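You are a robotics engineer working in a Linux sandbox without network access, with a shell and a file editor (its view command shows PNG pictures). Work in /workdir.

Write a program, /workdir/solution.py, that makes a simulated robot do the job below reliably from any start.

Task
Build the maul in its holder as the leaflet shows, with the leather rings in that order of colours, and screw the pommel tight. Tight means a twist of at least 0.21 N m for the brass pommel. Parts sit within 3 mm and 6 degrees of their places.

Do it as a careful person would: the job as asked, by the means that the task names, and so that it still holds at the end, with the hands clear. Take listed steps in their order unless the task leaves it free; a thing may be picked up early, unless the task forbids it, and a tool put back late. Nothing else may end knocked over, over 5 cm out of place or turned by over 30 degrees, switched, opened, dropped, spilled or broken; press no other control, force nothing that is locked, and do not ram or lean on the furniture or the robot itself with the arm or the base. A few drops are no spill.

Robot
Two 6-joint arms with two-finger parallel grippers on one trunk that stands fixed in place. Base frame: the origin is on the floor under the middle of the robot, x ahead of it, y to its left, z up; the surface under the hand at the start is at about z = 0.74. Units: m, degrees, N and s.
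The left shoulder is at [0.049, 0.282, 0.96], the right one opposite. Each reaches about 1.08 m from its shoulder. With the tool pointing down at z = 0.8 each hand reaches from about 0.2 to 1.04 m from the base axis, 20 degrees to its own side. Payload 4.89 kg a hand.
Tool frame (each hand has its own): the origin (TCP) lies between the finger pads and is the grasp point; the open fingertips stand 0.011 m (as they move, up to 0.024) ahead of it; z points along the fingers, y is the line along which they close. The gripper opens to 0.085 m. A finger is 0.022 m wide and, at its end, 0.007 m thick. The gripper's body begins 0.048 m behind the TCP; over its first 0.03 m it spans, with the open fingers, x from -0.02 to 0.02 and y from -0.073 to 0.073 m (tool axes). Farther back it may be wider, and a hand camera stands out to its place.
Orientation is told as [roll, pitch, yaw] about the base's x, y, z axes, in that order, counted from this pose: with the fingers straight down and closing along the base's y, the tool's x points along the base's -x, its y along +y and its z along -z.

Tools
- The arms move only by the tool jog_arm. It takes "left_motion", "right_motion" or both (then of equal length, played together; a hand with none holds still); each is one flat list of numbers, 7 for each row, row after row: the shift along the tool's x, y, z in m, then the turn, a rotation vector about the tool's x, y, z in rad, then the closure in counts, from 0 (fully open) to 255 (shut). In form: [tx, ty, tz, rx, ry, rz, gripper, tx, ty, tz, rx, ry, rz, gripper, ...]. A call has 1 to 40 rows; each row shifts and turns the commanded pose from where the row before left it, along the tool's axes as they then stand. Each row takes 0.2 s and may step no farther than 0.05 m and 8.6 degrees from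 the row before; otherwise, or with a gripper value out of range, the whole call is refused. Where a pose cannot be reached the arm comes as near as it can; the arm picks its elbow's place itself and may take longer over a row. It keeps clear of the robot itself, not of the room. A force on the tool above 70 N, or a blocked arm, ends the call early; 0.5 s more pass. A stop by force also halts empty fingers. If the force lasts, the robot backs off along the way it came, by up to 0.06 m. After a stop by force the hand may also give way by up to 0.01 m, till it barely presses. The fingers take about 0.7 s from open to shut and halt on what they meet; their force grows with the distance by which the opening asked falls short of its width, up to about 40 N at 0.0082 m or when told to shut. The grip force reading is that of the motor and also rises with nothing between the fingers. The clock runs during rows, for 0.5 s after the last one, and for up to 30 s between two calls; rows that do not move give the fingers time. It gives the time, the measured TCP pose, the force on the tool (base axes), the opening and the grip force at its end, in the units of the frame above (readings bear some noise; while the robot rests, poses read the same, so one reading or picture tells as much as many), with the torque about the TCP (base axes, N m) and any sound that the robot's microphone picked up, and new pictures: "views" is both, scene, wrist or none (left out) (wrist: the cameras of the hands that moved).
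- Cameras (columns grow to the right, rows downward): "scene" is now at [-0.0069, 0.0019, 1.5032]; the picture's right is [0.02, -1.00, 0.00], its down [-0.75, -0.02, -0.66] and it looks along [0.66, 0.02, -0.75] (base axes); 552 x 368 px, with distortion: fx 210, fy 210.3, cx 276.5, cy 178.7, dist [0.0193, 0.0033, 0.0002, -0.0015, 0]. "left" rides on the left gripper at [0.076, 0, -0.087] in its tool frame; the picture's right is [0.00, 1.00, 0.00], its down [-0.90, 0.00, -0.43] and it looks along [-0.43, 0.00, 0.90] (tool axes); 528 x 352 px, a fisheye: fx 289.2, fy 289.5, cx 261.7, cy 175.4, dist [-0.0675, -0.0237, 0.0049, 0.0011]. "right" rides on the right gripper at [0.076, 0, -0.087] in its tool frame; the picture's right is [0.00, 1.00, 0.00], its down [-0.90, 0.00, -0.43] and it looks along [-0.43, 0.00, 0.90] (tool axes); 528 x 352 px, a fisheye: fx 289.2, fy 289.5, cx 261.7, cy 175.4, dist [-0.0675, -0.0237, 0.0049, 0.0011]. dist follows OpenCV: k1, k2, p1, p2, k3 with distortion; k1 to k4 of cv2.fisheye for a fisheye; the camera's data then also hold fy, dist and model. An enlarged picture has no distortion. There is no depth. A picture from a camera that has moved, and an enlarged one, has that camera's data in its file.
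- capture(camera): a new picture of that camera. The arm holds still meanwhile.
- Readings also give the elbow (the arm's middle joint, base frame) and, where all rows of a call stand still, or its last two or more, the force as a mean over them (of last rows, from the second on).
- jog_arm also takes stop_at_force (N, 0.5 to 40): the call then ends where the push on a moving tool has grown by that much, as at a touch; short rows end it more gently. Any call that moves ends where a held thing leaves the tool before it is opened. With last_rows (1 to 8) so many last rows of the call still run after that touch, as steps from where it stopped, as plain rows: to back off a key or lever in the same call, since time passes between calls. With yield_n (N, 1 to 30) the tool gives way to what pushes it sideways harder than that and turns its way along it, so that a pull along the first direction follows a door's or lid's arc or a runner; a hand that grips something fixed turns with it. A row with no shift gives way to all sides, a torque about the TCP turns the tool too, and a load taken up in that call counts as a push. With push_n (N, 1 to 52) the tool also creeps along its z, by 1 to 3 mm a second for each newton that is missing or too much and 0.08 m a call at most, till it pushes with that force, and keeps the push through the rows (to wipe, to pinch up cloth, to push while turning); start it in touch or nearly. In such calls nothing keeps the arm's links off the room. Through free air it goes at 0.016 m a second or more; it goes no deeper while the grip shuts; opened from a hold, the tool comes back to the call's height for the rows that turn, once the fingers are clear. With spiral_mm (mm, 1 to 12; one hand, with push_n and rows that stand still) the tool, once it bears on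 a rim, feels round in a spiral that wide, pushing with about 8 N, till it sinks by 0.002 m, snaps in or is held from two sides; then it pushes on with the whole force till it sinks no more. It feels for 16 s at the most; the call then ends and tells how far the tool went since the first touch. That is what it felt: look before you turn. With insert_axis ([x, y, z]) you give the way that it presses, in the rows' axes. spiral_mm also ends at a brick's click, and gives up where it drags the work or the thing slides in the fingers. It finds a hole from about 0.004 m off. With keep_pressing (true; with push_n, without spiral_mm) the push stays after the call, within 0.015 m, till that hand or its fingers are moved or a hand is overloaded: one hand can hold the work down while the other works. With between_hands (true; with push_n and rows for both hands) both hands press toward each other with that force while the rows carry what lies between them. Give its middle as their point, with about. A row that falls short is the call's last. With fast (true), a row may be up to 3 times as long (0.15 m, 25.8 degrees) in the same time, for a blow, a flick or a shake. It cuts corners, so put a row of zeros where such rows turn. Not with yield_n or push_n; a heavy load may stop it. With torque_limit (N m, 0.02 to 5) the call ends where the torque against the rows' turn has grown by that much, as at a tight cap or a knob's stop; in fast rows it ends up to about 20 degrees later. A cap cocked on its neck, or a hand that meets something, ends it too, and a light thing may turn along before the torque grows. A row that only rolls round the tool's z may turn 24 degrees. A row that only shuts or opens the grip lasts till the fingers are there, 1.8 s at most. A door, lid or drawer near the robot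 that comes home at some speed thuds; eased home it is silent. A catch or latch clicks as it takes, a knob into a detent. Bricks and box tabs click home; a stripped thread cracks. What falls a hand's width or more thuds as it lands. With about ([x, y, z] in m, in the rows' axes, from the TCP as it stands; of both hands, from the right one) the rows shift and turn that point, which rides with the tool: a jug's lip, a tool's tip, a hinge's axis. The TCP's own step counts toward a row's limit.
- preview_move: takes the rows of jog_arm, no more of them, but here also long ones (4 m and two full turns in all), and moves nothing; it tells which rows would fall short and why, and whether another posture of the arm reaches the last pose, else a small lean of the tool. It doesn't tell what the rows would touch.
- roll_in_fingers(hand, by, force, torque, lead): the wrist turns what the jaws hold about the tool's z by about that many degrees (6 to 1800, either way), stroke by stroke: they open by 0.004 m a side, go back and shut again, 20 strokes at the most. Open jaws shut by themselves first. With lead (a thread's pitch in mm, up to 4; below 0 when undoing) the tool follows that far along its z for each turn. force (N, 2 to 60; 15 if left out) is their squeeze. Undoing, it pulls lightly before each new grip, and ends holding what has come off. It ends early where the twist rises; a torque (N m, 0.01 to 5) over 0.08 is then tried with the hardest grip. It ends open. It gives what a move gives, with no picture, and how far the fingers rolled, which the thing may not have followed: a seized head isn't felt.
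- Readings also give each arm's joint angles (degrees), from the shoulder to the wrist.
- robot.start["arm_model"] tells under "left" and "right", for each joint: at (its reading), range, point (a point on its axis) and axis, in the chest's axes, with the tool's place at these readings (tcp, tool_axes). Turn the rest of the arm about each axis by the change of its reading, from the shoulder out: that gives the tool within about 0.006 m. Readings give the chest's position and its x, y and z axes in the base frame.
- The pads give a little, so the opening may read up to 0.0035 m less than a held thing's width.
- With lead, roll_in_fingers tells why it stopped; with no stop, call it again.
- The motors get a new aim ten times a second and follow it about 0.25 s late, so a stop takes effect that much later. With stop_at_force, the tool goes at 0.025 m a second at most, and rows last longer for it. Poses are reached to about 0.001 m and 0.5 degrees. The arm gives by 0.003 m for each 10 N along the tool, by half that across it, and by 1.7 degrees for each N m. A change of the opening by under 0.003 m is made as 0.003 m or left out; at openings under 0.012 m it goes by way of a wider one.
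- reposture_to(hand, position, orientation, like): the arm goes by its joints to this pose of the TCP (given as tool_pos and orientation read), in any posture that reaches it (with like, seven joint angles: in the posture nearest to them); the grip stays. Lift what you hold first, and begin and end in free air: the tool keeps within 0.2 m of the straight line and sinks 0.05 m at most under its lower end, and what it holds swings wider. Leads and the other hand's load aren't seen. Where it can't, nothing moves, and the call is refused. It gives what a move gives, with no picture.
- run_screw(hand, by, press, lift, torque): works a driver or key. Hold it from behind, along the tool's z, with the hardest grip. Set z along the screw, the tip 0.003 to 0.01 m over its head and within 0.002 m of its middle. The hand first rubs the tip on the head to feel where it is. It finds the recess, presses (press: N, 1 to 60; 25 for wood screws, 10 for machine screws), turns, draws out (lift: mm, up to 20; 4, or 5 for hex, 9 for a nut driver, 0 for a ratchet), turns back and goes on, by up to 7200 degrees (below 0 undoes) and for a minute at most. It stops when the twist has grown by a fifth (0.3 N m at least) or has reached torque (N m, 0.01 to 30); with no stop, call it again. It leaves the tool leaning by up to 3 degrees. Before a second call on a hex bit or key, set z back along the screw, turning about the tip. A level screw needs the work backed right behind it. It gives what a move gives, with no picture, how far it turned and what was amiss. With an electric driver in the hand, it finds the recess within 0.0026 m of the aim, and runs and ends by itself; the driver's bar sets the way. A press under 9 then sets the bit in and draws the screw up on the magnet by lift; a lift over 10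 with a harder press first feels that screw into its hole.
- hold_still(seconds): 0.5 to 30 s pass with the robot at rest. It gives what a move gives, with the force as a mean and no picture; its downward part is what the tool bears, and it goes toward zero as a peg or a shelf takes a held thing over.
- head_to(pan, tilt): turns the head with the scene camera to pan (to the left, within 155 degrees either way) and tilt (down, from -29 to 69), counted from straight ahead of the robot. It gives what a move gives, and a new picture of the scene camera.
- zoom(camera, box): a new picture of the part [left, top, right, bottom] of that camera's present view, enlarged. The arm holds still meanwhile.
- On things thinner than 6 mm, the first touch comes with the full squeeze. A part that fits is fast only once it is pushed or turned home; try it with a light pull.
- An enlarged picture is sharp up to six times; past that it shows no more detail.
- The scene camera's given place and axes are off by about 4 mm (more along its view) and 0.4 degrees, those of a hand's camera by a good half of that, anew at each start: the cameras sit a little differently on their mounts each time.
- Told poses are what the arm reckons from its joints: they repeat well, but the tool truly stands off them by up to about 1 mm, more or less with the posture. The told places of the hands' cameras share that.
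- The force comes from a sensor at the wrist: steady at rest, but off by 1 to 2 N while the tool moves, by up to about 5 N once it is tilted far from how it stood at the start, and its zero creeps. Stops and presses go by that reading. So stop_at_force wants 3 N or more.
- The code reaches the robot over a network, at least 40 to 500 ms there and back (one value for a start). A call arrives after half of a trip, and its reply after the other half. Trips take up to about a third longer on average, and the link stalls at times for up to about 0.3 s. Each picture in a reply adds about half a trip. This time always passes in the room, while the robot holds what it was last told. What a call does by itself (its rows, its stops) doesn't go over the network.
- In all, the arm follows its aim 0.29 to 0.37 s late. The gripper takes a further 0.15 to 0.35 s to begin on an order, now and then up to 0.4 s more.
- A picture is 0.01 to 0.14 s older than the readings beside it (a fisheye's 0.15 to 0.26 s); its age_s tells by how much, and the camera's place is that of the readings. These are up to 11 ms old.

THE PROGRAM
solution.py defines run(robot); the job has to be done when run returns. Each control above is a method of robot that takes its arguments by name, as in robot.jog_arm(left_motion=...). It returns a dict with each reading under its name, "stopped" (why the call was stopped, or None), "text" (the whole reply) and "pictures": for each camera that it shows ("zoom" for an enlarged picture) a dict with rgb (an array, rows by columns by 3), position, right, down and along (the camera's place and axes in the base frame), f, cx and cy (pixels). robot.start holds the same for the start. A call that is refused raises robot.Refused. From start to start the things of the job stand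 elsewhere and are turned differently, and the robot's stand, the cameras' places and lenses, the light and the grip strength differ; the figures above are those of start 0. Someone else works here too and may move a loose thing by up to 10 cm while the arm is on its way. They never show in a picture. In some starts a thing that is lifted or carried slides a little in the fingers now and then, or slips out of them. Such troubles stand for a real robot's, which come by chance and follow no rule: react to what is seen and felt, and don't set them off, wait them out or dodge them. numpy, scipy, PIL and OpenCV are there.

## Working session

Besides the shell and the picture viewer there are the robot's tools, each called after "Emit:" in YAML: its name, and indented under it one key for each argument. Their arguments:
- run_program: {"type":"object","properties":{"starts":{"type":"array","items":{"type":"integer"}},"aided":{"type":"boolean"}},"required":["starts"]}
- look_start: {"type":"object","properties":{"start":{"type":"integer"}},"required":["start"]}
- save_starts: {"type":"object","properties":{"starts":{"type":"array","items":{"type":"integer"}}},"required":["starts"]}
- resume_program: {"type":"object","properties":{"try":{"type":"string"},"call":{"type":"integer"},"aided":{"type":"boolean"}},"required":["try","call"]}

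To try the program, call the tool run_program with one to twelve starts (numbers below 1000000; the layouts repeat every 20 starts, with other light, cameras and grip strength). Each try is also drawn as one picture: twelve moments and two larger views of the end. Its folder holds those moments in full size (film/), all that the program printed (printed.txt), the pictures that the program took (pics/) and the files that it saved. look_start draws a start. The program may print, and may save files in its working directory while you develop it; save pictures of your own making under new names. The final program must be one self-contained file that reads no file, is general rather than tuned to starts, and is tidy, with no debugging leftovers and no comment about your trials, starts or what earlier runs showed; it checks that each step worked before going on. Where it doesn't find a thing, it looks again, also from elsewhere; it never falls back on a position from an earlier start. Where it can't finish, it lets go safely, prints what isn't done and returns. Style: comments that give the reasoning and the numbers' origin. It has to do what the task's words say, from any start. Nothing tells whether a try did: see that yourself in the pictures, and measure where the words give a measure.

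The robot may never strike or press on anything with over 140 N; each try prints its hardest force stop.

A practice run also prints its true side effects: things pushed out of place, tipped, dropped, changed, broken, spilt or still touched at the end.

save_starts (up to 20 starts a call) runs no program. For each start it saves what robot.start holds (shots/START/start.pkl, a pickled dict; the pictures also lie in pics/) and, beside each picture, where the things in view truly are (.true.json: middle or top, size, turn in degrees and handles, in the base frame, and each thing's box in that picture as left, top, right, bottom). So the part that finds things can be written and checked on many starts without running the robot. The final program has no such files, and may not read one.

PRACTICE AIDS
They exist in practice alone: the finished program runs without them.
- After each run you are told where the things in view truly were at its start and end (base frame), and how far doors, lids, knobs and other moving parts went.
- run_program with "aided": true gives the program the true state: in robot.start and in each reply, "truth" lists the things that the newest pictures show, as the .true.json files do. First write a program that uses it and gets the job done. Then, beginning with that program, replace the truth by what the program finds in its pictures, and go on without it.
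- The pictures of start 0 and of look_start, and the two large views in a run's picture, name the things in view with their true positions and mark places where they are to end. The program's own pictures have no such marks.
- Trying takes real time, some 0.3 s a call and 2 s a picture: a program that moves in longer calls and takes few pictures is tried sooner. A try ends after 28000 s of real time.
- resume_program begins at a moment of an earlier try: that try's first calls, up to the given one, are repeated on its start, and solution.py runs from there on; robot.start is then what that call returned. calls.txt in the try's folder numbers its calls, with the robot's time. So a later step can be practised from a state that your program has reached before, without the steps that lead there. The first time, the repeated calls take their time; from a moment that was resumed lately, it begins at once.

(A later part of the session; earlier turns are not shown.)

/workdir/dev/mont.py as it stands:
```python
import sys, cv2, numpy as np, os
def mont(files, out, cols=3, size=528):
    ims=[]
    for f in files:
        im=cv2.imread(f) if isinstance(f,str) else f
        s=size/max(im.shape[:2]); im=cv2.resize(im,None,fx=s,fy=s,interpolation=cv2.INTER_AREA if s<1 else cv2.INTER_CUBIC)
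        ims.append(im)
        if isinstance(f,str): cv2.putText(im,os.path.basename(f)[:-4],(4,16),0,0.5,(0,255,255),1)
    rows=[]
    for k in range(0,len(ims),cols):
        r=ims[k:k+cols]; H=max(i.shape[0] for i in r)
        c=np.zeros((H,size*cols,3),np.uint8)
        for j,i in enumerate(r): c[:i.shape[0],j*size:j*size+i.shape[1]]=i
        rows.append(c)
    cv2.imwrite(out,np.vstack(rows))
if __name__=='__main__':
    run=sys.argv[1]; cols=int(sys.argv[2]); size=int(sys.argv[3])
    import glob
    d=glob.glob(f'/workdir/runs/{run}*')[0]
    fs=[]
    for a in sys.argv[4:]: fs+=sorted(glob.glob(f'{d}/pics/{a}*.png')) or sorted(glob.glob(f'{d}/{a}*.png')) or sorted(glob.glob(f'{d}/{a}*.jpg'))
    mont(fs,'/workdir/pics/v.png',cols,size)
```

```bash
cd /workdir && for s in 3 6 9 10; do echo "=== $s"; awk '/DROP rod/{f=1} f' runs/028_start$s/log.txt | grep -v "   seen" | awk '/^   fit/{ if ($4+0<0.6) next } {print}' | cut -c1-175 | head -42; done
```

```text
=== 3
DROP rod off [-57.2   -4.43]
#29 50.9 jog_ r [543.   26.1 956. ] [0.1, 0.1, 44.8] F [-0.1, 0.07, -0.43] T [0.01, -0.03, -0.01] w 0.0224 0.0   
>> Step 1, rod: test drop.
#30 53.5 jog_ r [ 543.3   26.1 1036.4] [0.1, 0.1, 44.8] F [0.5, 0.5, 0.1] T [-0.05, 0.1, -0.01] w 0.0403 0.1   
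-- survey
#31 56.9 jog_ r [ 519.8 -440.7 1120.6] [0.1, -0.3, 0.2] F [0.3, 0.1, 0.3] T [-0.01, 0.07, 0.0] w 0.0403 0.1   
#35 63.5 jog_ l [ 679.8  199.4 1099.1] [0.2, 0.2, -0.2] F [0.2, 0.2, 0.2] T [-0.02, 0.03, 0.0] w 0.0853 0.0   
#37 66.4 jog_ l [ 519.9  439.7 1119.8] [-0.3, -0.1, 0.2] F [0.4, 0.0, -0.3] T [0.01, 0.05, 0.0] w 0.0853 0.0   
#38 71.0 jog_ r [ 680.4 -200.  1099.4] [0.0, -0.3, 0.3] F [0.2, 0.6, 0.1] T [-0.08, 0.04, 0.01] w 0.0853 0.1   
#40 73.8 jog_ r [ 519.9 -439.8 1120.3] [-0.1, -0.1, -0.2] F [0.4, 0.7, 0.2] T [-0.1, 0.07, -0.01] w 0.0853 0.0   
#41 77.6 jog_ l [ 419.3  200.3 1100.5] [-0.1, 0.0, 0.3] F [0.5, 0.4, 0.4] T [-0.05, 0.08, 0.01] w 0.0853 0.1   
#43 80.3 jog_ l [ 520.1  440.3 1120.4] [0.0, 0.0, 0.2] F [-0.4, 0.0, -0.3] T [0.02, -0.06, 0.0] w 0.0853 0.0   
#44 83.9 jog_ r [ 419.5 -199.2 1100.3] [-0.2, 0.0, -0.2] F [-0.2, 0.2, 0.1] T [-0.02, -0.02, 0.0] w 0.0853 0.1   
#46 86.5 jog_ r [ 520.3 -440.2 1119.9] [-0.1, 0.0, -0.2] F [-0.3, 0.0, -0.2] T [0.01, -0.04, -0.01] w 0.0853 0.1   
   TRUTH core rod [0.412, 0.029, 0.754] [0.042, 0.036, 0.199] tilt 92 yaw -93.0 z [0.732, 0.776]
   LOOSE [325.  35.] 0.68 [390.  30.] 0.64 [505.  20.] 0.60 [654.94  32.45] 0.56 [689.89  34.24] 0.52 [724.85  36.04] 0.48
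-- take rod
#47 92.7 jog_ l [324.   35.  988.7] [0.2, 0.2, -45.2] F [0.5, 0.0, 0.1] T [0.03, 0.08, -0.01] w 0.0403 0.1   
   fit031 rod sup 0.72 at [334.56  34.55 761.91] d [ 9.56  5.8  -3.31] rot [3.55 4.28 9.18]
   fit033 rod sup 0.68 at [333.59  36.28 779.16] d [ 5.47  6.69 13.94] rot [ -2.67  -8.83 -16.46]
   fit041 rod sup 0.60 at [334.15  40.52 763.44] d [ 6.02  0.11 -1.79] rot [-1.95  1.33  7.62]
   fit043 rod sup 0.84 at [326.88  53.43 807.19] d [ 1.88 12.18 41.97] rot [-2.37 11.31  4.07]
   fit045 rod sup 0.76 at [330.06  48.57 771.17] d [8.18 8.16 5.94] rot [ -7.21  16.77 -21.05]
#49 96.9 jog_ l [390.   30.5 988.3] [0.1, 0.1, -45.2] F [-0.8, -0.1, -0.2] T [0.02, -0.13, 0.0] w 0.04 0.1   
   fit059 rod sup 0.72 at [370.91  45.98 848.87] d [-19.09  22.22  83.64] rot [-6.44 -1.06 -0.9 ]
   fit061 rod sup 0.71 at [372.7   34.77 765.1 ] d [-20.42  10.18  -0.13] rot [  3.15 -16.84 -12.91]
   fit063 rod sup 0.61 at [378.33  28.62 732.45] d [-17.08   1.74 -32.78] rot [  0.75  -3.99 -14.72]
   fit073 rod sup 0.84 at [363.45  51.58 797.11] d [-23.43  16.17  31.89] rot [ -5.23  13.19 -23.13]
#51 101.3 jog_ l [504.9  20.  988.1] [0.1, 0.2, -45.2] F [-0.3, 0.2, 0.2] T [-0.01, -0.04, 0.0] w 0.0403 0.1   
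   fit081 rod sup 0.91 at [499.44  27.52 747.3 ] d [  0.68   7.52 -17.92] rot [ 6.2  -3.24 -1.15]
   fit085 rod sup 0.65 at [490.83   8.28 758.2 ] d [-11.05  -6.31  -7.02] rot [ 1.38 -1.4  15.82]
   fit087 rod sup 0.63 at [492.67  16.97 762.67] d [-12.33   3.21  -2.55] rot [-7.37  0.57  8.25]
   fit093 rod sup 0.96 at [511.96  22.73 757.22] d [ 0.71  2.73 -8.  ] rot [-0.31 -5.58 -1.95]
   fit094 other sup 0.71 at [496.85  27.1  771.23] d [-12.79   2.07   0.  ] rot [-0.   -6.33  1.29]
   fit097 rod sup 0.73 at [493.73  21.18 759.58] d [-14.4   -4.23  -5.65] rot [ 2.1   4.26 18.89]
   fit099 rod sup 0.67 at [492.29  21.8  763.  ] d [-12.71  -4.44  -2.22] rot [  0.58   0.07 -10.34]
   fit103 rod sup 0.67 at [503.39  23.06 749.34] d [  3.79  -0.06 -15.89] rot [-8.32 -2.6  16.39]
#53 105.9 jog_ l [655.3  32.4 988.4] [0.0, -0.1, -14.8] F [0.1, -0.4, 0.0] T [0.06, 0.02, -0.01] w 0.04 0.0   
   fit109 rod sup 0.60 at [637.66  12.15 763.94] d [-11.03 -20.3   -1.28] rot [10.21 -4.56 -2.2 ]
   fit121 rod sup 0.66 at [643.47  51.51 803.75] d [-17.72  19.06  38.53] rot [ 0.06 -9.5   0.06]
#55 109.6 jog_ l [690.   34.1 988.7] [0.0, -0.1, -14.8] F [0.5, 0.1, -0.2] T [-0.01, 0.09, -0.01] w 0.04 0.1   
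   fit137 rod sup 0.63 at [709.96  29.1  758.34] d [26.32 -5.15 -6.88] rot [11.96 16.28 12.08]
=== 6
DROP rod off [-27.26  20.86]
#27 50.1 jog_ r [573.4  50.5 954.7] [-0.2, 0.2, 45.2] F [0.55, -0.22, -1.37] T [0.03, 0.09, -0.01] w 0.0221 0.1   
>> Step 1, rod: test drop.
#28 52.8 jog_ r [ 573.2   50.3 1035.8] [-0.2, 0.2, 45.2] F [0.3, -0.7, -1.1] T [0.09, 0.05, -0.02] w 0.04 0.1   
-- survey
#29 56.6 jog_ r [ 518.9 -440.3 1118.9] [-0.1, -0.1, -0.1] F [-0.4, 0.7, -0.5] T [-0.12, -0.07, -0.02] w 0.04 0.1   
#33 63.4 jog_ l [ 679.8  199.4 1099.6] [-0.1, 0.1, 0.0] F [-0.3, 0.2, -0.1] T [-0.05, -0.02, -0.01] w 0.0851 0.0   
#35 66.5 jog_ l [ 519.8  440.  1119.7] [-0.2, 0.0, 0.0] F [0.5, -0.5, 0.0] T [0.07, 0.07, 0.0] w 0.0851 0.0   
#36 71.1 jog_ r [ 680.5 -200.  1100.6] [-0.2, -0.1, -0.1] F [-0.4, -0.3, -1.1] T [0.02, -0.08, -0.01] w 0.0849 0.0   
#38 74.2 jog_ r [ 520.6 -439.5 1119.8] [0.1, -0.3, 0.0] F [-0.1, 0.5, -0.3] T [-0.08, -0.02, -0.01] w 0.0849 0.0   
#39 78.0 jog_ l [ 419.7  200.2 1099.4] [0.0, 0.0, 0.0] F [0.0, 0.8, 0.1] T [-0.11, 0.02, 0.0] w 0.0851 0.1   
#41 80.9 jog_ l [ 519.5  439.8 1119.7] [0.0, 0.0, 0.0] F [-0.2, -0.8, 0.4] T [0.1, -0.03, 0.0] w 0.0851 0.1   
#42 84.7 jog_ r [ 419.5 -200.1 1100.2] [0.0, -0.3, 0.0] F [-0.6, -0.3, 0.2] T [0.03, -0.09, -0.01] w 0.0849 0.1   
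#44 87.6 jog_ r [ 520.3 -440.5 1119.4] [0.2, -0.2, 0.0] F [-0.4, 0.4, 0.0] T [-0.07, -0.06, -0.01] w 0.0849 0.1   
   TRUTH core rod [0.456, 0.113, 0.752] [0.042, 0.036, 0.199] tilt 94 yaw 54.0 z [0.718, 0.786]
   LOOSE [495.36 -21.07] 0.67 [400. 155.] 0.68 [505.  40.] 0.64 [654.88  31.7 ] 0.60 [689.85  33.28] 0.56 [724.81  34.85] 0.52
-- take rod
#45 93.3 jog_ l [400.  154.8 987.9] [0.0, 0.2, -45.0] F [0.2, 0.1, 0.2] T [-0.01, 0.04, 0.0] w 0.0396 0.1   
   fit022 rod sup 0.63 at [407.01 151.73 754.05] d [ 13.26  -3.27 -11.17] rot [ 7.95 -1.57 11.74]
   fit024 rod sup 0.84 at [414.33 146.84 745.81] d [ 19.74  -5.04 -19.41] rot [-0.03 -1.71 17.47]
   fit026 rod sup 0.84 at [414.3  146.87 745.96] d [ 17.43  -2.72 -19.26] rot [  0.52  -1.49 -12.49]
   fit036 rod sup 0.84 at [411.49 154.29 781.95] d [ 6.08 -3.84 16.73] rot [-7.83 -4.5  15.85]
   fit038 rod sup 0.84 at [411.5  154.31 782.01] d [ 8.37 -6.1  16.79] rot [ -6.21  -6.23 -14.04]
   fit042 rod sup 0.81 at [380.31 175.33 752.01] d [-16.57  14.92 -13.22] rot [ 11.31  10.24 -30.24]
#47 100.6 jog_ r [495.7 -20.8 989.6] [0.3, 0.2, 44.9] F [0.0, -0.5, -0.8] T [0.07, -0.01, -0.02] w 0.0405 0.0   
   fit046 rod sup 0.75 at [496.19 -19.36 740.  ] d [0.83 1.7  0.  ] rot [ 0.    0.   -5.01]
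   fit048 rod sup 0.75 at [496.14 -19.38 740.  ] d [0.78 1.68 0.  ] rot [  0.     0.   -11.75]
   fit050 rod sup 0.71 at [487.05 -24.46 763.72] d [-2.06 -3.39 -1.5 ] rot [-11.86  22.47  16.57]
   fit052 rod sup 0.73 at [489.1  -19.06 745.12] d [ -0.85   5.13 -20.1 ] rot [-24.66  18.47 -16.15]
   fit054 rod sup 0.81 at [493.64 -21.91 742.24] d [  1.4    4.57 -22.99] rot [-22.21  24.46 -21.83]
   fit056 rod sup 0.62 at [498.3  -19.44 751.17] d [  2.94   7.87 -14.05] rot [-3.26  2.91 13.91]
   fit058 rod sup 0.60 at [498.06 -19.92 752.71] d [ -0.42   6.56 -12.52] rot [ -3.2    2.08 -15.05]
   fit060 rod sup 0.64 at [493.92 -15.08 747.88] d [ -6.84   9.11 -17.34] rot [ 1.65 -3.58 11.39]
   fit072 rod sup 0.61 at [483.45 -11.99 748.05] d [ -6.49   5.95 -17.18] rot [ 5.59  3.52 13.92]
#49 106.4 jog_ r [ 520.2 -440.3 1119.9] [0.2, -0.1, 0.2] F [-0.1, -0.3, 0.0] T [0.02, -0.03, -0.03] w 0.0405 0.1   
#50 108.9 jog_ l [505.4  40.9 988.2] [-0.1, 0.2, -44.9] F [0.1, 0.3, 0.0] T [-0.04, 0.05, -0.02] w 0.0396 0.0   
   fit080 rod sup 0.73 at [518.22  52.93 745.94] d [ 18.63  16.05 -19.28] rot [ 6.31  3.39 20.73]
   fit082 rod sup 0.62 at [521.24  46.94 728.53] d [ 19.36  12.35 -36.69] rot [-11.17  -4.58   5.4 ]
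   fit086 rod sup 0.94 at [528.87  45.44 756.24] d [20.74 10.85 -8.98] rot [-2.18 -2.37 17.44]
   fit087 other sup 0.92 at [527.76  40.41 762.91] d [-0.01 -6.19  0.  ] rot [-10.88  -6.28  -1.51]
   fit088 rod sup 0.96 at [528.9   45.43 756.16] d [18.49  8.55 -9.06] rot [ -1.57  -2.8  -12.54]
   fit089 other sup 0.91 at [528.07  40.14 762.94] d [ 0.29 -6.48  0.  ] rot [ -6.48 -11.22  -0.23]
=== 9
DROP rod off [  3.66 -51.14]
#27 43.5 jog_ r [601.5 -22.1 955.6] [-0.1, 0.0, 45.0] F [0.43, -0.47, -0.68] T [0.05, 0.01, -0.01] w 0.0221 0.5   
>> Step 1, rod: test drop.
#28 45.8 jog_ r [ 601.8  -22.1 1035.8] [-0.1, 0.0, 45.0] F [0.3, -0.2, -0.5] T [0.04, 0.05, -0.01] w 0.04 0.1   
-- survey
#29 49.0 jog_ r [ 520.2 -440.6 1120.4] [0.0, 0.0, 0.0] F [0.6, -0.3, -0.1] T [0.08, 0.09, -0.02] w 0.04 0.0   
#33 55.0 jog_ l [ 679.8  199.5 1099.7] [0.0, 0.0, -0.1] F [0.0, 0.0, 0.1] T [-0.01, -0.01, 0.03] w 0.0851 0.0   
#35 57.7 jog_ l [ 520.   440.  1119.5] [0.0, -0.1, -0.1] F [0.2, -0.3, -0.2] T [0.06, 0.0, 0.02] w 0.0851 0.1   
#36 62.0 jog_ r [ 680.1 -200.2 1100.6] [-0.1, 0.0, 0.0] F [0.4, -0.7, 0.0] T [0.12, 0.03, -0.01] w 0.0851 0.1   
#38 64.9 jog_ r [ 520.3 -440.4 1119.8] [0.0, -0.1, 0.0] F [1.0, 0.0, -0.1] T [0.0, 0.13, -0.02] w 0.0851 0.0   
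#39 68.5 jog_ l [ 419.9  200.3 1100.5] [0.1, 0.0, -0.1] F [0.1, 0.4, 0.0] T [-0.06, 0.03, 0.01] w 0.0851 0.0   
#41 71.0 jog_ l [ 519.8  440.  1119.8] [0.0, 0.0, -0.1] F [0.0, -0.1, -0.1] T [0.02, -0.03, 0.0] w 0.0851 0.0   
#42 74.6 jog_ r [ 420.1 -200.1 1100.7] [-0.1, 0.0, 0.0] F [0.3, -0.5, -0.2] T [0.1, 0.03, -0.01] w 0.0851 0.1   
#44 77.0 jog_ r [ 519.8 -440.2 1119.6] [0.2, 0.0, 0.0] F [0.1, -0.1, -0.1] T [0.01, 0.0, -0.01] w 0.0851 0.0   
   TRUTH core rod [0.602, -0.147, 0.752] [0.042, 0.036, 0.199] tilt 94 yaw -7.0 z [0.718, 0.786]
   LOOSE [ 585. -220.] 0.68 [600. -70.] 0.64 [653.52  31.73] 0.60 [688.49  33.16] 0.56 [723.46  34.6 ] 0.52
-- take rod
#45 82.3 jog_ r [ 585.3 -219.7  988.6] [0.1, 0.0, 44.9] F [-0.3, -0.9, -0.2] T [0.15, -0.06, 0.01] w 0.0397 0.0   
   fit022 rod sup 0.76 at [ 611.51 -217.06  678.87] d [ 32.75   2.94 -86.35] rot [  4.3  -16.15  -5.7 ]
   fit024 rod sup 0.84 at [ 587.11 -226.42  763.94] d [ 7.51 -3.3  -1.28] rot [  5.68  -9.07 -21.41]
   fit027 other sup 0.61 at [ 600.17 -244.59  783.23] d [-5.93 -1.14  0.  ] rot [-12.41   7.17 -14.49]
   fit036 rod sup 0.66 at [ 617.1  -179.6   687.05] d [ 26.69  37.27 -78.17] rot [ 0.04  3.2  -8.57]
#47 86.7 jog_ r [599.9 -69.8 989.1] [0.0, 0.0, 44.8] F [0.7, -0.4, -0.2] T [0.07, 0.1, 0.0] w 0.0397 0.0   
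   fit050 rod sup 0.73 at [597.98 -84.3  786.95] d [  4.22 -14.3   21.73] rot [-6.52 -2.25  0.14]
   fit052 rod sup 0.77 at [598.26 -84.33 787.49] d [  3.67 -11.21  22.26] rot [ -9.01  -4.86 -25.82]
   fit056 rod sup 0.82 at [602.45 -59.26 750.78] d [  2.45  16.98 -14.44] rot [ 4.02 -8.92 -2.4 ]
   fit058 rod sup 0.77 at [600.3  -61.23 767.6 ] d [-2.83 14.18  2.38] rot [ 11.72  13.08 -25.03]
   fit060 rod sup 0.81 at [623.57 -68.07 702.69] d [ 18.16   5.05 -62.54] rot [-2.64 -7.54 24.29]
   fit062 rod sup 0.85 at [620.08 -69.35 712.74] d [ 13.83   0.65 -52.48] rot [-1.82 -6.84 -0.11]
   fit064 rod sup 0.75 at [611.51 -61.03 744.53] d [  6.1    5.85 -20.7 ] rot [  3.74  -5.51 -18.34]
   fit068 rod sup 0.91 at [601.84 -47.63 757.4 ] d [ 1.84 16.13 -7.82] rot [4.36 0.88 0.43]
   fit069 other sup 0.90 at [604.83 -48.94 767.01] d [4.62 0.34 0.  ] rot [ 1.85 -0.   -0.09]
   fit072 rod sup 0.67 at [595.94 -81.78 786.07] d [  1.35 -14.91  20.85] rot [-14.85  -3.23  17.25]
#49 91.2 jog_ r [ 600.1 -109.   860.6] [-0.1, 0.0, 90.3] F [-0.2, -0.1, 0.2] T [0.02, -0.02, 0.0] w 0.0397 0.0   
   fit074 rod sup 0.90 at [601.58 -46.39 755.72] d [  1.38   2.89 -11.3 ] rot [-5.12  0.54  1.45]
   fit075 other sup 0.88 at [605.19 -43.05 761.44] d [3.58 7.36 0.  ] rot [-0.02 -0.   -1.76]
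   fit078 rod sup 0.73 at [600.43 -46.48 742.88] d [  6.45   8.99 -22.35] rot [5.68 0.56 3.07]
   fit080 rod sup 0.78 at [601.45 -52.84 751.67] d [  6.63   5.74 -13.55] rot [6.22 7.83 5.89]
   fit082 rod sup 0.76 at [600.97 -66.06 762.61] d [ 3.86 -5.19 -2.62] rot [ 4.99 -0.73 18.21]
   fit084 rod sup 0.84 at [601.87 -66.46 764.07] d [ 1.64 -4.75 -1.16] rot [-7.71 13.25 -6.35]
   fit085 other sup 0.65 at [ 604.75 -112.69  780.55] d [  2.8  -34.71   0.  ] rot [-39.07   0.     6.77]
   fit086 rod sup 0.84 at [601.57 -58.84 754.39] d [ -1.79   2.03 -10.84] rot [  0.88  -0.38 -32.45]
=== 10
DROP rod off [ -9.37 -27.41]
#29 47.0 jog_ r [590.5  52.8 954.7] [0.0, -0.1, 45.0] F [1.05, -0.9, -0.05] T [0.08, 0.14, 0.01] w 0.0221 0.0   
>> Step 1, rod: test drop.
#30 49.3 jog_ r [ 590.6   52.7 1035.8] [0.0, -0.1, 45.0] F [0.9, -0.3, 0.1] T [0.03, 0.14, 0.01] w 0.0401 0.2   
-- survey
#31 52.9 jog_ r [ 520.  -440.4 1120.7] [0.2, 0.1, -0.1] F [0.8, -0.1, -0.3] T [0.02, 0.13, 0.01] w 0.0401 0.2   
#35 59.2 jog_ l [ 680.6  199.8 1099.5] [0.0, 0.3, -0.2] F [0.3, 0.3, 0.5] T [-0.05, 0.04, 0.0] w 0.0853 0.0   
#37 61.9 jog_ l [ 519.5  440.  1120. ] [-0.1, 0.1, -0.1] F [-0.3, 0.1, 0.5] T [0.03, -0.08, -0.02] w 0.0853 0.1   
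#38 66.6 jog_ r [ 679.9 -200.1 1099.4] [0.1, 0.1, 0.0] F [0.2, -0.7, 0.4] T [0.09, 0.05, 0.01] w 0.0853 0.1   
#40 69.4 jog_ r [ 520.2 -439.8 1121.1] [0.1, 0.0, 0.0] F [1.7, -0.2, 0.3] T [0.05, 0.26, 0.01] w 0.0853 0.1   
#41 72.9 jog_ l [ 420.   199.3 1099.5] [0.0, 0.2, -0.1] F [0.3, 0.0, 0.2] T [0.01, 0.04, -0.02] w 0.0853 0.1   
#43 75.4 jog_ l [ 519.5  440.6 1120. ] [0.0, -0.2, -0.2] F [-0.5, 0.6, 0.9] T [-0.09, -0.08, -0.02] w 0.0853 0.0   
#44 79.0 jog_ r [ 419.2 -200.1 1099.5] [0.1, 0.1, 0.0] F [0.8, -0.5, 1.1] T [0.08, 0.12, 0.02] w 0.0853 0.1   
#46 81.6 jog_ r [ 520.2 -440.6 1119.9] [-0.1, 0.1, 0.0] F [1.0, -0.2, 0.2] T [0.03, 0.16, 0.01] w 0.0853 0.0   
   TRUTH core rod [0.59, 0.053, 0.863] [0.042, 0.036, 0.199] tilt 0 yaw 100.0 z [0.763, 0.962]
   LOOSE [675.  65.] 0.68 [810.  75.] 0.64 [595.  65.] 0.60 [654.35  87.96] 0.56 [688.99  92.97] 0.52 [723.63  97.97] 0.48
-- take rod
#47 87.9 jog_ l [676.   64.6 987.7] [0.1, 0.1, -74.9] F [-0.1, 0.4, 0.6] T [-0.07, -0.03, -0.02] w 0.0405 0.0   
#49 92.6 jog_ l [810.4  76.1 988.1] [-0.1, -0.1, -45.1] F [0.1, 0.2, -0.3] T [-0.01, 0.01, -0.04] w 0.0405 0.0   
   fit073 rod sup 0.60 at [787.51 101.85 797.32] d [-19.37  21.44  32.1 ] rot [ 18.29 -16.01  18.24]
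   fit075 rod sup 0.64 at [787.43  93.43 767.42] d [-17.16  15.3    2.2 ] rot [12.16 -2.11 20.67]
#51 97.5 jog_ l [595.2  64.8 988.5] [-0.1, -0.2, -45.1] F [-0.3, 0.2, -0.1] T [-0.03, -0.05, -0.02] w 0.0405 0.1   
   fit078 other sup 0.95 at [593.53  48.   740.  ] d [0.02 0.   0.  ] rot [0. 0. 0.]
   fit080 other sup 0.95 at [593.53  48.   740.  ] d [0.02 0.   0.  ] rot [0. 0. 0.]
   fit081 rod sup 0.68 at [580.28  51.94 771.12] d [ -8.47 -13.06   5.9 ] rot [  5.54   9.79 -13.61]
   fit091 rod sup 0.61 at [593.58  47.14 758.71] d [ -6.83 -14.73  -6.51] rot [-0.5 10.6 13.2]
   fit093 rod sup 0.69 at [597.28  42.78 731.77] d [ -3.97 -22.22 -33.45] rot [ -3.77  12.88 -19.48]
   fit099 rod sup 0.72 at [590.32  57.23 766.08] d [ -4.68 -14.02   0.86] rot [24.42 18.11 19.6 ]
   fit102 other sup 0.63 at [580.83  63.17 815.43] d [1.85 0.69 0.  ] rot [ 3.37  1.95 -2.72]
   fit103 rod sup 0.69 at [580.57  51.8  770.06] d [ -9.02 -16.32   4.84] rot [ 7.31  8.32 15.71]
#53 101.9 jog_ l [654.6  88.1 988.9] [0.1, 0.2, -14.9] F [-1.0, -0.5, 0.7] T [0.06, -0.14, 0.01] w 0.0405 0.1   
   fit109 rod sup 0.64 at [630.75 102.88 796.03] d [-17.35  14.92  30.81] rot [  1.04 -10.61  -0.91]
   fit119 rod sup 0.72 at [640.31  96.09 811.38] d [-19.45  11.25  46.15] rot [-6.47 -9.19 27.32]
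   fit121 rod sup 0.73 at [640.06 101.72 814.85] d [-20.54  13.76  49.63] rot [ -0.22 -11.4   -0.81]
   fit131 rod sup 0.70 at [629.1   96.66 808.43] d [-19.84   5.58  43.21] rot [-8.95 -9.91 24.82]
#55 105.8 jog_ l [688.5  93.4 988.3] [0.1, 0.2, -15.0] F [0.4, -0.2, 0.0] T [0.02, 0.06, -0.02] w 0.0405 0.1   
#57 110.0 jog_ l [724.   97.7 988.7] [0.1, 0.1, -45.0] F [0.1, 0.3, 0.3] T [-0.04, 0.0, -0.02] w 0.0405 0.1   
>> Step 1, rod: no rod was found within reach.
-- survey
#59 115.2 jog_ l [ 519.5  440.  1119.7] [0.0, -0.2, 0.1] F [0.0, -0.1, 0.2] T [0.03, -0.02, -0.01] w 0.0405 0.0   
#63 122.1 jog_ l [ 679.6  199.7 1099.8] [0.0, -0.2, 0.0] F [-0.3, 0.2, 0.2] T [-0.02, -0.03, -0.01] w 0.0853 0.0   
#65 124.8 jog_ l [ 519.9  439.7 1120.1] [0.1, -0.1, 0.1] F [-0.4, 0.1, -0.1] T [0.0, -0.06, -0.01] w 0.0853 0.0   
```

```bash
cd /workdir && awk '/^#50 /{f=1} f' runs/028_start6/log.txt | grep -v "   seen" | awk '/^   fit/{ if ($4+0<0.8) next } {print}' | cut -c1-165 | sed 's/ T \[[^]]*\]//' | head -64
```

```text
#50 108.9 jog_ l [505.4  40.9 988.2] [-0.1, 0.2, -44.9] F [0.1, 0.3, 0.0] w 0.0396 0.0   
   fit086 rod sup 0.94 at [528.87  45.44 756.24] d [20.74 10.85 -8.98] rot [-2.18 -2.37 17.44]
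   fit087 other sup 0.92 at [527.76  40.41 762.91] d [-0.01 -6.19  0.  ] rot [-10.88  -6.28  -1.51]
   fit088 rod sup 0.96 at [528.9   45.43 756.16] d [18.49  8.55 -9.06] rot [ -1.57  -2.8  -12.54]
   fit089 other sup 0.91 at [528.07  40.14 762.94] d [ 0.29 -6.48  0.  ] rot [ -6.48 -11.22  -0.23]
   fit098 rod sup 0.97 at [519.68  53.85 755.84] d [17.81  8.45 -9.38] rot [-5.72 -5.19 17.61]
   fit100 rod sup 0.96 at [519.68  53.85 755.82] d [20.09 10.73 -9.4 ] rot [ -4.04  -6.58 -12.31]
#52 114.2 jog_ l [495.3  78.8 842.2] [0.2, 44.9, -43.3] F [-0.4, 0.2, -0.1] w 0.0396 0.0   
   fit102 rod sup 0.95 at [529.6  45.8 759.8] d [ 1.84 -0.81 -3.11] rot [1.61 4.69 1.21]
   fit103 other sup 0.80 at [527.99  49.07 788.4 ] d [1.19 0.17 0.  ] rot [-0.07 -0.07 -2.01]
   fit114 rod sup 1.00 at [529.03  46.06 758.41] d [ 2.48  0.76 -6.81] rot [-2.27 -2.69 18.51]
   fit116 rod sup 1.00 at [529.02  46.05 758.45] d [ 0.18 -1.53 -6.77] rot [ -1.15  -3.45 -11.42]
#54 119.3 jog_ l [ 520.5  440.  1120.2] [0.0, 0.2, 0.1] F [-0.1, -0.2, -0.3] w 0.0396 0.0   
#55 124.5 jog_ r [494.5  79.7 854.4] [-0.2, -45.0, 136.2] F [3.1, 1.9, 1.6] w 0.0405 0.1   
   fit130 rod sup 0.98 at [526.58  49.05 756.05] d [-1.9   2.38 -7.8 ] rot [0.58 0.74 0.59]
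   fit131 other sup 0.86 at [529.67  45.98 761.74] d [-0.12  0.01  0.  ] rot [-2.14 -2.23  0.54]
#57 127.5 jog_ r [494.9  78.  822. ] [-0.1, -45.0, 136.1] F [2.1, 2.7, 0.7] w 0.0405 0.0 {'stop_at_force': 6.0} stopped in row 2 (right hand): 
#58 128.8 jog_ r [495.1  78.  851.3] [-0.2, -45.0, 136.1] F [3.3, 2.1, 0.4] w 0.0405 0.0   
#59 133.6 jog_ r [ 520.7 -439.4 1121.8] [-0.2, 0.2, -0.2] F [0.4, 0.3, -0.3] w 0.0405 0.1   
#60 137.6 jog_ l [493.8  77.9 849.9] [-0.2, 45.2, -43.0] F [-0.1, 0.6, 0.1] w 0.0396 0.0   
   fit132 rod sup 1.00 at [529.21  46.21 758.57] d [-0.58  0.24 -3.17] rot [2.26 0.48 1.09]
   fit133 other sup 0.83 at [531.08  46.89 765.21] d [ 2.57 -0.02  0.  ] rot [ 0.27  0.29 -1.71]
#62 140.5 jog_ l [493.6  80.4 819.3] [-0.3, 45.1, -43.0] F [-0.5, 0.1, -0.9] w 0.0396 0.0 {'stop_at_force': 6.0} stopped in row 2 (left hand): FOR
#63 141.9 jog_ l [493.6  80.4 857.2] [-0.2, 45.1, -42.9] F [-0.1, 0.2, -0.7] w 0.0396 0.0   
#64 145.5 jog_ l [ 519.5  439.5 1120.2] [0.0, 0.0, -0.1] F [-0.2, -0.6, 0.1] w 0.0396 0.1   
#65 150.6 jog_ r [493.   79.9 854.4] [0.7, -45.0, 136.0] F [3.2, 1.3, 1.1] w 0.0405 0.1   
   fit134 rod sup 0.98 at [526.6   48.84 756.2 ] d [-1.9   1.93 -9.  ] rot [0.1  1.64 0.4 ]
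   fit135 other sup 0.89 at [529.6   45.98 761.65] d [-0.05  0.09  0.  ] rot [-2.28 -2.41  0.35]
#67 154.1 jog_ r [495.4  77.8 810. ] [0.7, -45.0, 135.9] F [2.1, 2.4, 0.2] w 0.0405 0.0 {'stop_at_force': 6.0} stopped in row 3 (right hand): F
#68 155.6 jog_ r [494.9  77.8 850.9] [-0.3, -44.9, 136.2] F [2.1, 2.3, 0.5] w 0.0405 0.0   
#69 160.4 jog_ r [ 518.9 -440.3 1120.3] [0.1, 0.0, 0.1] F [0.7, -0.3, -0.5] w 0.0405 0.0   
#70 164.4 jog_ l [493.6  77.5 850.2] [0.0, 45.2, -42.7] F [-0.5, 0.2, 0.0] w 0.0396 0.1   
   fit136 rod sup 0.99 at [529.34  46.18 758.34] d [-0.31  0.28 -3.32] rot [ 2.81 -0.07  1.  ]
   fit144 rod sup 0.84 at [519.4   39.34 729.77] d [ -2.57  -5.35 -35.45] rot [  0.45  -4.89 -13.89]
   fit148 rod sup 0.99 at [529.35  46.18 758.26] d [ 1.14  1.5  -6.96] rot [-1.17 -4.34 18.27]
   fit150 rod sup 0.99 at [529.36  46.18 758.25] d [-1.14 -0.78 -6.98] rot [  0.01  -4.49 -11.68]
   fit160 rod sup 0.99 at [520.25  54.56 757.15] d [-1.72 -0.94 -8.07] rot [-7.6  -4.33 18.11]
   fit162 rod sup 0.99 at [520.21  54.5  757.12] d [ 0.52  1.28 -8.1 ] rot [ -4.42  -7.36 -11.76]
#72 168.9 jog_ l [493.8  79.4 810. ] [0.0, 45.2, -42.7] F [-0.2, 0.0, -0.5] w 0.0396 0.0 {'stop_at_force': 6.0} stopped in row 3 (left hand): F
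#73 170.4 jog_ l [493.2  79.5 855.2] [0.0, 45.1, -42.7] F [-0.4, 0.1, -0.4] w 0.0396 0.0   
#74 174.1 jog_ l [ 520.   440.5 1120.1] [-0.2, 0.1, -0.2] F [0.3, -0.6, 0.0] w 0.0396 0.0   
#75 179.2 jog_ r [491.2  80.  855.6] [-0.1, -45.1, 137.2] F [2.7, 2.5, 1.2] w 0.0405 0.0   
   fit164 rod sup 0.95 at [526.58  48.56 756.84] d [-2.1   1.75 -7.73] rot [ 0.81  1.73 -0.23]
   fit165 other sup 0.92 at [529.32  46.38 761.68] d [0.15 0.35 0.  ] rot [-2.15 -2.29  0.97]
#77 184.9 jog_ r [493.9  78.  766.1] [-0.2, -45.1, 137.1] F [3.2, 1.4, 1.6] w 0.0405 0.0 {'stop_at_force': 6.0}  
#79 187.1 jog_ r [494.1  77.9 850.9] [-0.2, -45.1, 137.1] F [2.8, 2.8, 0.6] w 0.0405 0.0   
#80 192.1 jog_ r [ 520.8 -440.2 1119.7] [-0.1, 0.3, 0.1] F [0.1, -0.2, -0.7] w 0.0405 0.0   
#81 196.1 jog_ l [493.6  78.7 850.2] [0.0, 44.8, -42.4] F [0.0, 0.2, -0.2] w 0.0396 0.1   
   fit168 rod sup 1.00 at [529.32  46.2  757.99] d [ 0.15  0.17 -3.69] rot [0.93 2.03 1.1 ]
#83 201.4 jog_ l [493.9  80.5 769.9] [0.0, 44.8, -42.4] F [-0.7, 0.3, 0.5] w 0.0396 0.0 {'stop_at_force': 6.0}  
#85 203.6 jog_ l [493.9  80.4 855. ] [0.0, 44.7, -42.4] F [-0.2, -0.3, -0.8] w 0.0396 0.1   
>> Step 1, rod: no hand got round the rod.
-- survey
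#86 207.2 jog_ l [ 521.1  439.6 1120.8] [0.2, 0.2, -0.1] F [0.5, -0.2, 0.0] w 0.0396 0.1   
#90 214.4 jog_ l [ 680.4  199.5 1100.1] [0.1, 0.0, -0.1] F [0.6, 0.5, 0.2] w 0.0849 0.0   
#92 217.5 jog_ l [ 519.8  439.4 1120.3] [0.0, -0.1, -0.1] F [-0.2, -0.7, 0.2] w 0.0849 0.1   
#93 222.2 jog_ r [ 679.5 -199.6 1100.1] [0.0, 0.1, 0.1] F [0.5, -1.1, -0.6] w 0.0851 0.1   
#95 225.3 jog_ r [ 520.5 -439.9 1119.6] [0.1, 0.0, 0.1] F [0.1, 0.0, -0.2] w 0.0851 0.1   
#96 229.3 jog_ l [ 420.3  199.5 1100.3] [0.1, 0.0, -0.1] F [0.7, 0.3, -0.2] w 0.0849 0.1   
#98 232.2 jog_ l [ 520.   440.3 1120.1] [0.0, 0.0, -0.1] F [0.0, -0.5, 0.1] w 0.0849 0.1   
#99 236.1 jog_ r [ 419.7 -200.  1099.4] [0.0, 0.0, 0.1] F [-0.6, -1.1, -0.1] w 0.0851 0.1   
#101 239.0 jog_ r [ 520.3 -439.9 1120.1] [0.1, 0.0, 0.1] F [-0.6, -0.2, -1.0] w 0.0851 0.0   
   TRUTH core rod [0.456, 0.113, 0.752] [0.042, 0.036, 0.199] tilt 94 yaw 54.0 z [0.718, 0.786]
   LOOSE [495.21 -21.08] 0.40 [400. 155.] 0.68 [505.  50.] 0.64 [654.88  31.7 ] 0.60 [689.85  33.27] 0.56 [724.81  34.85] 0.52
```

```bash
cd /workdir && python3 - <<'E'
import sys; sys.path.insert(0,'dev')
from mont import mont
import glob
fs=[glob.glob(f'runs/028_start{s}/fit{n:03d}_*')[0] for s,n in ((3,93),(6,88),(9,68),(10,78),(9,74),(3,31))]
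mont(fs,'pics/v.png',3,500)
E
```

```text
(no output)
```

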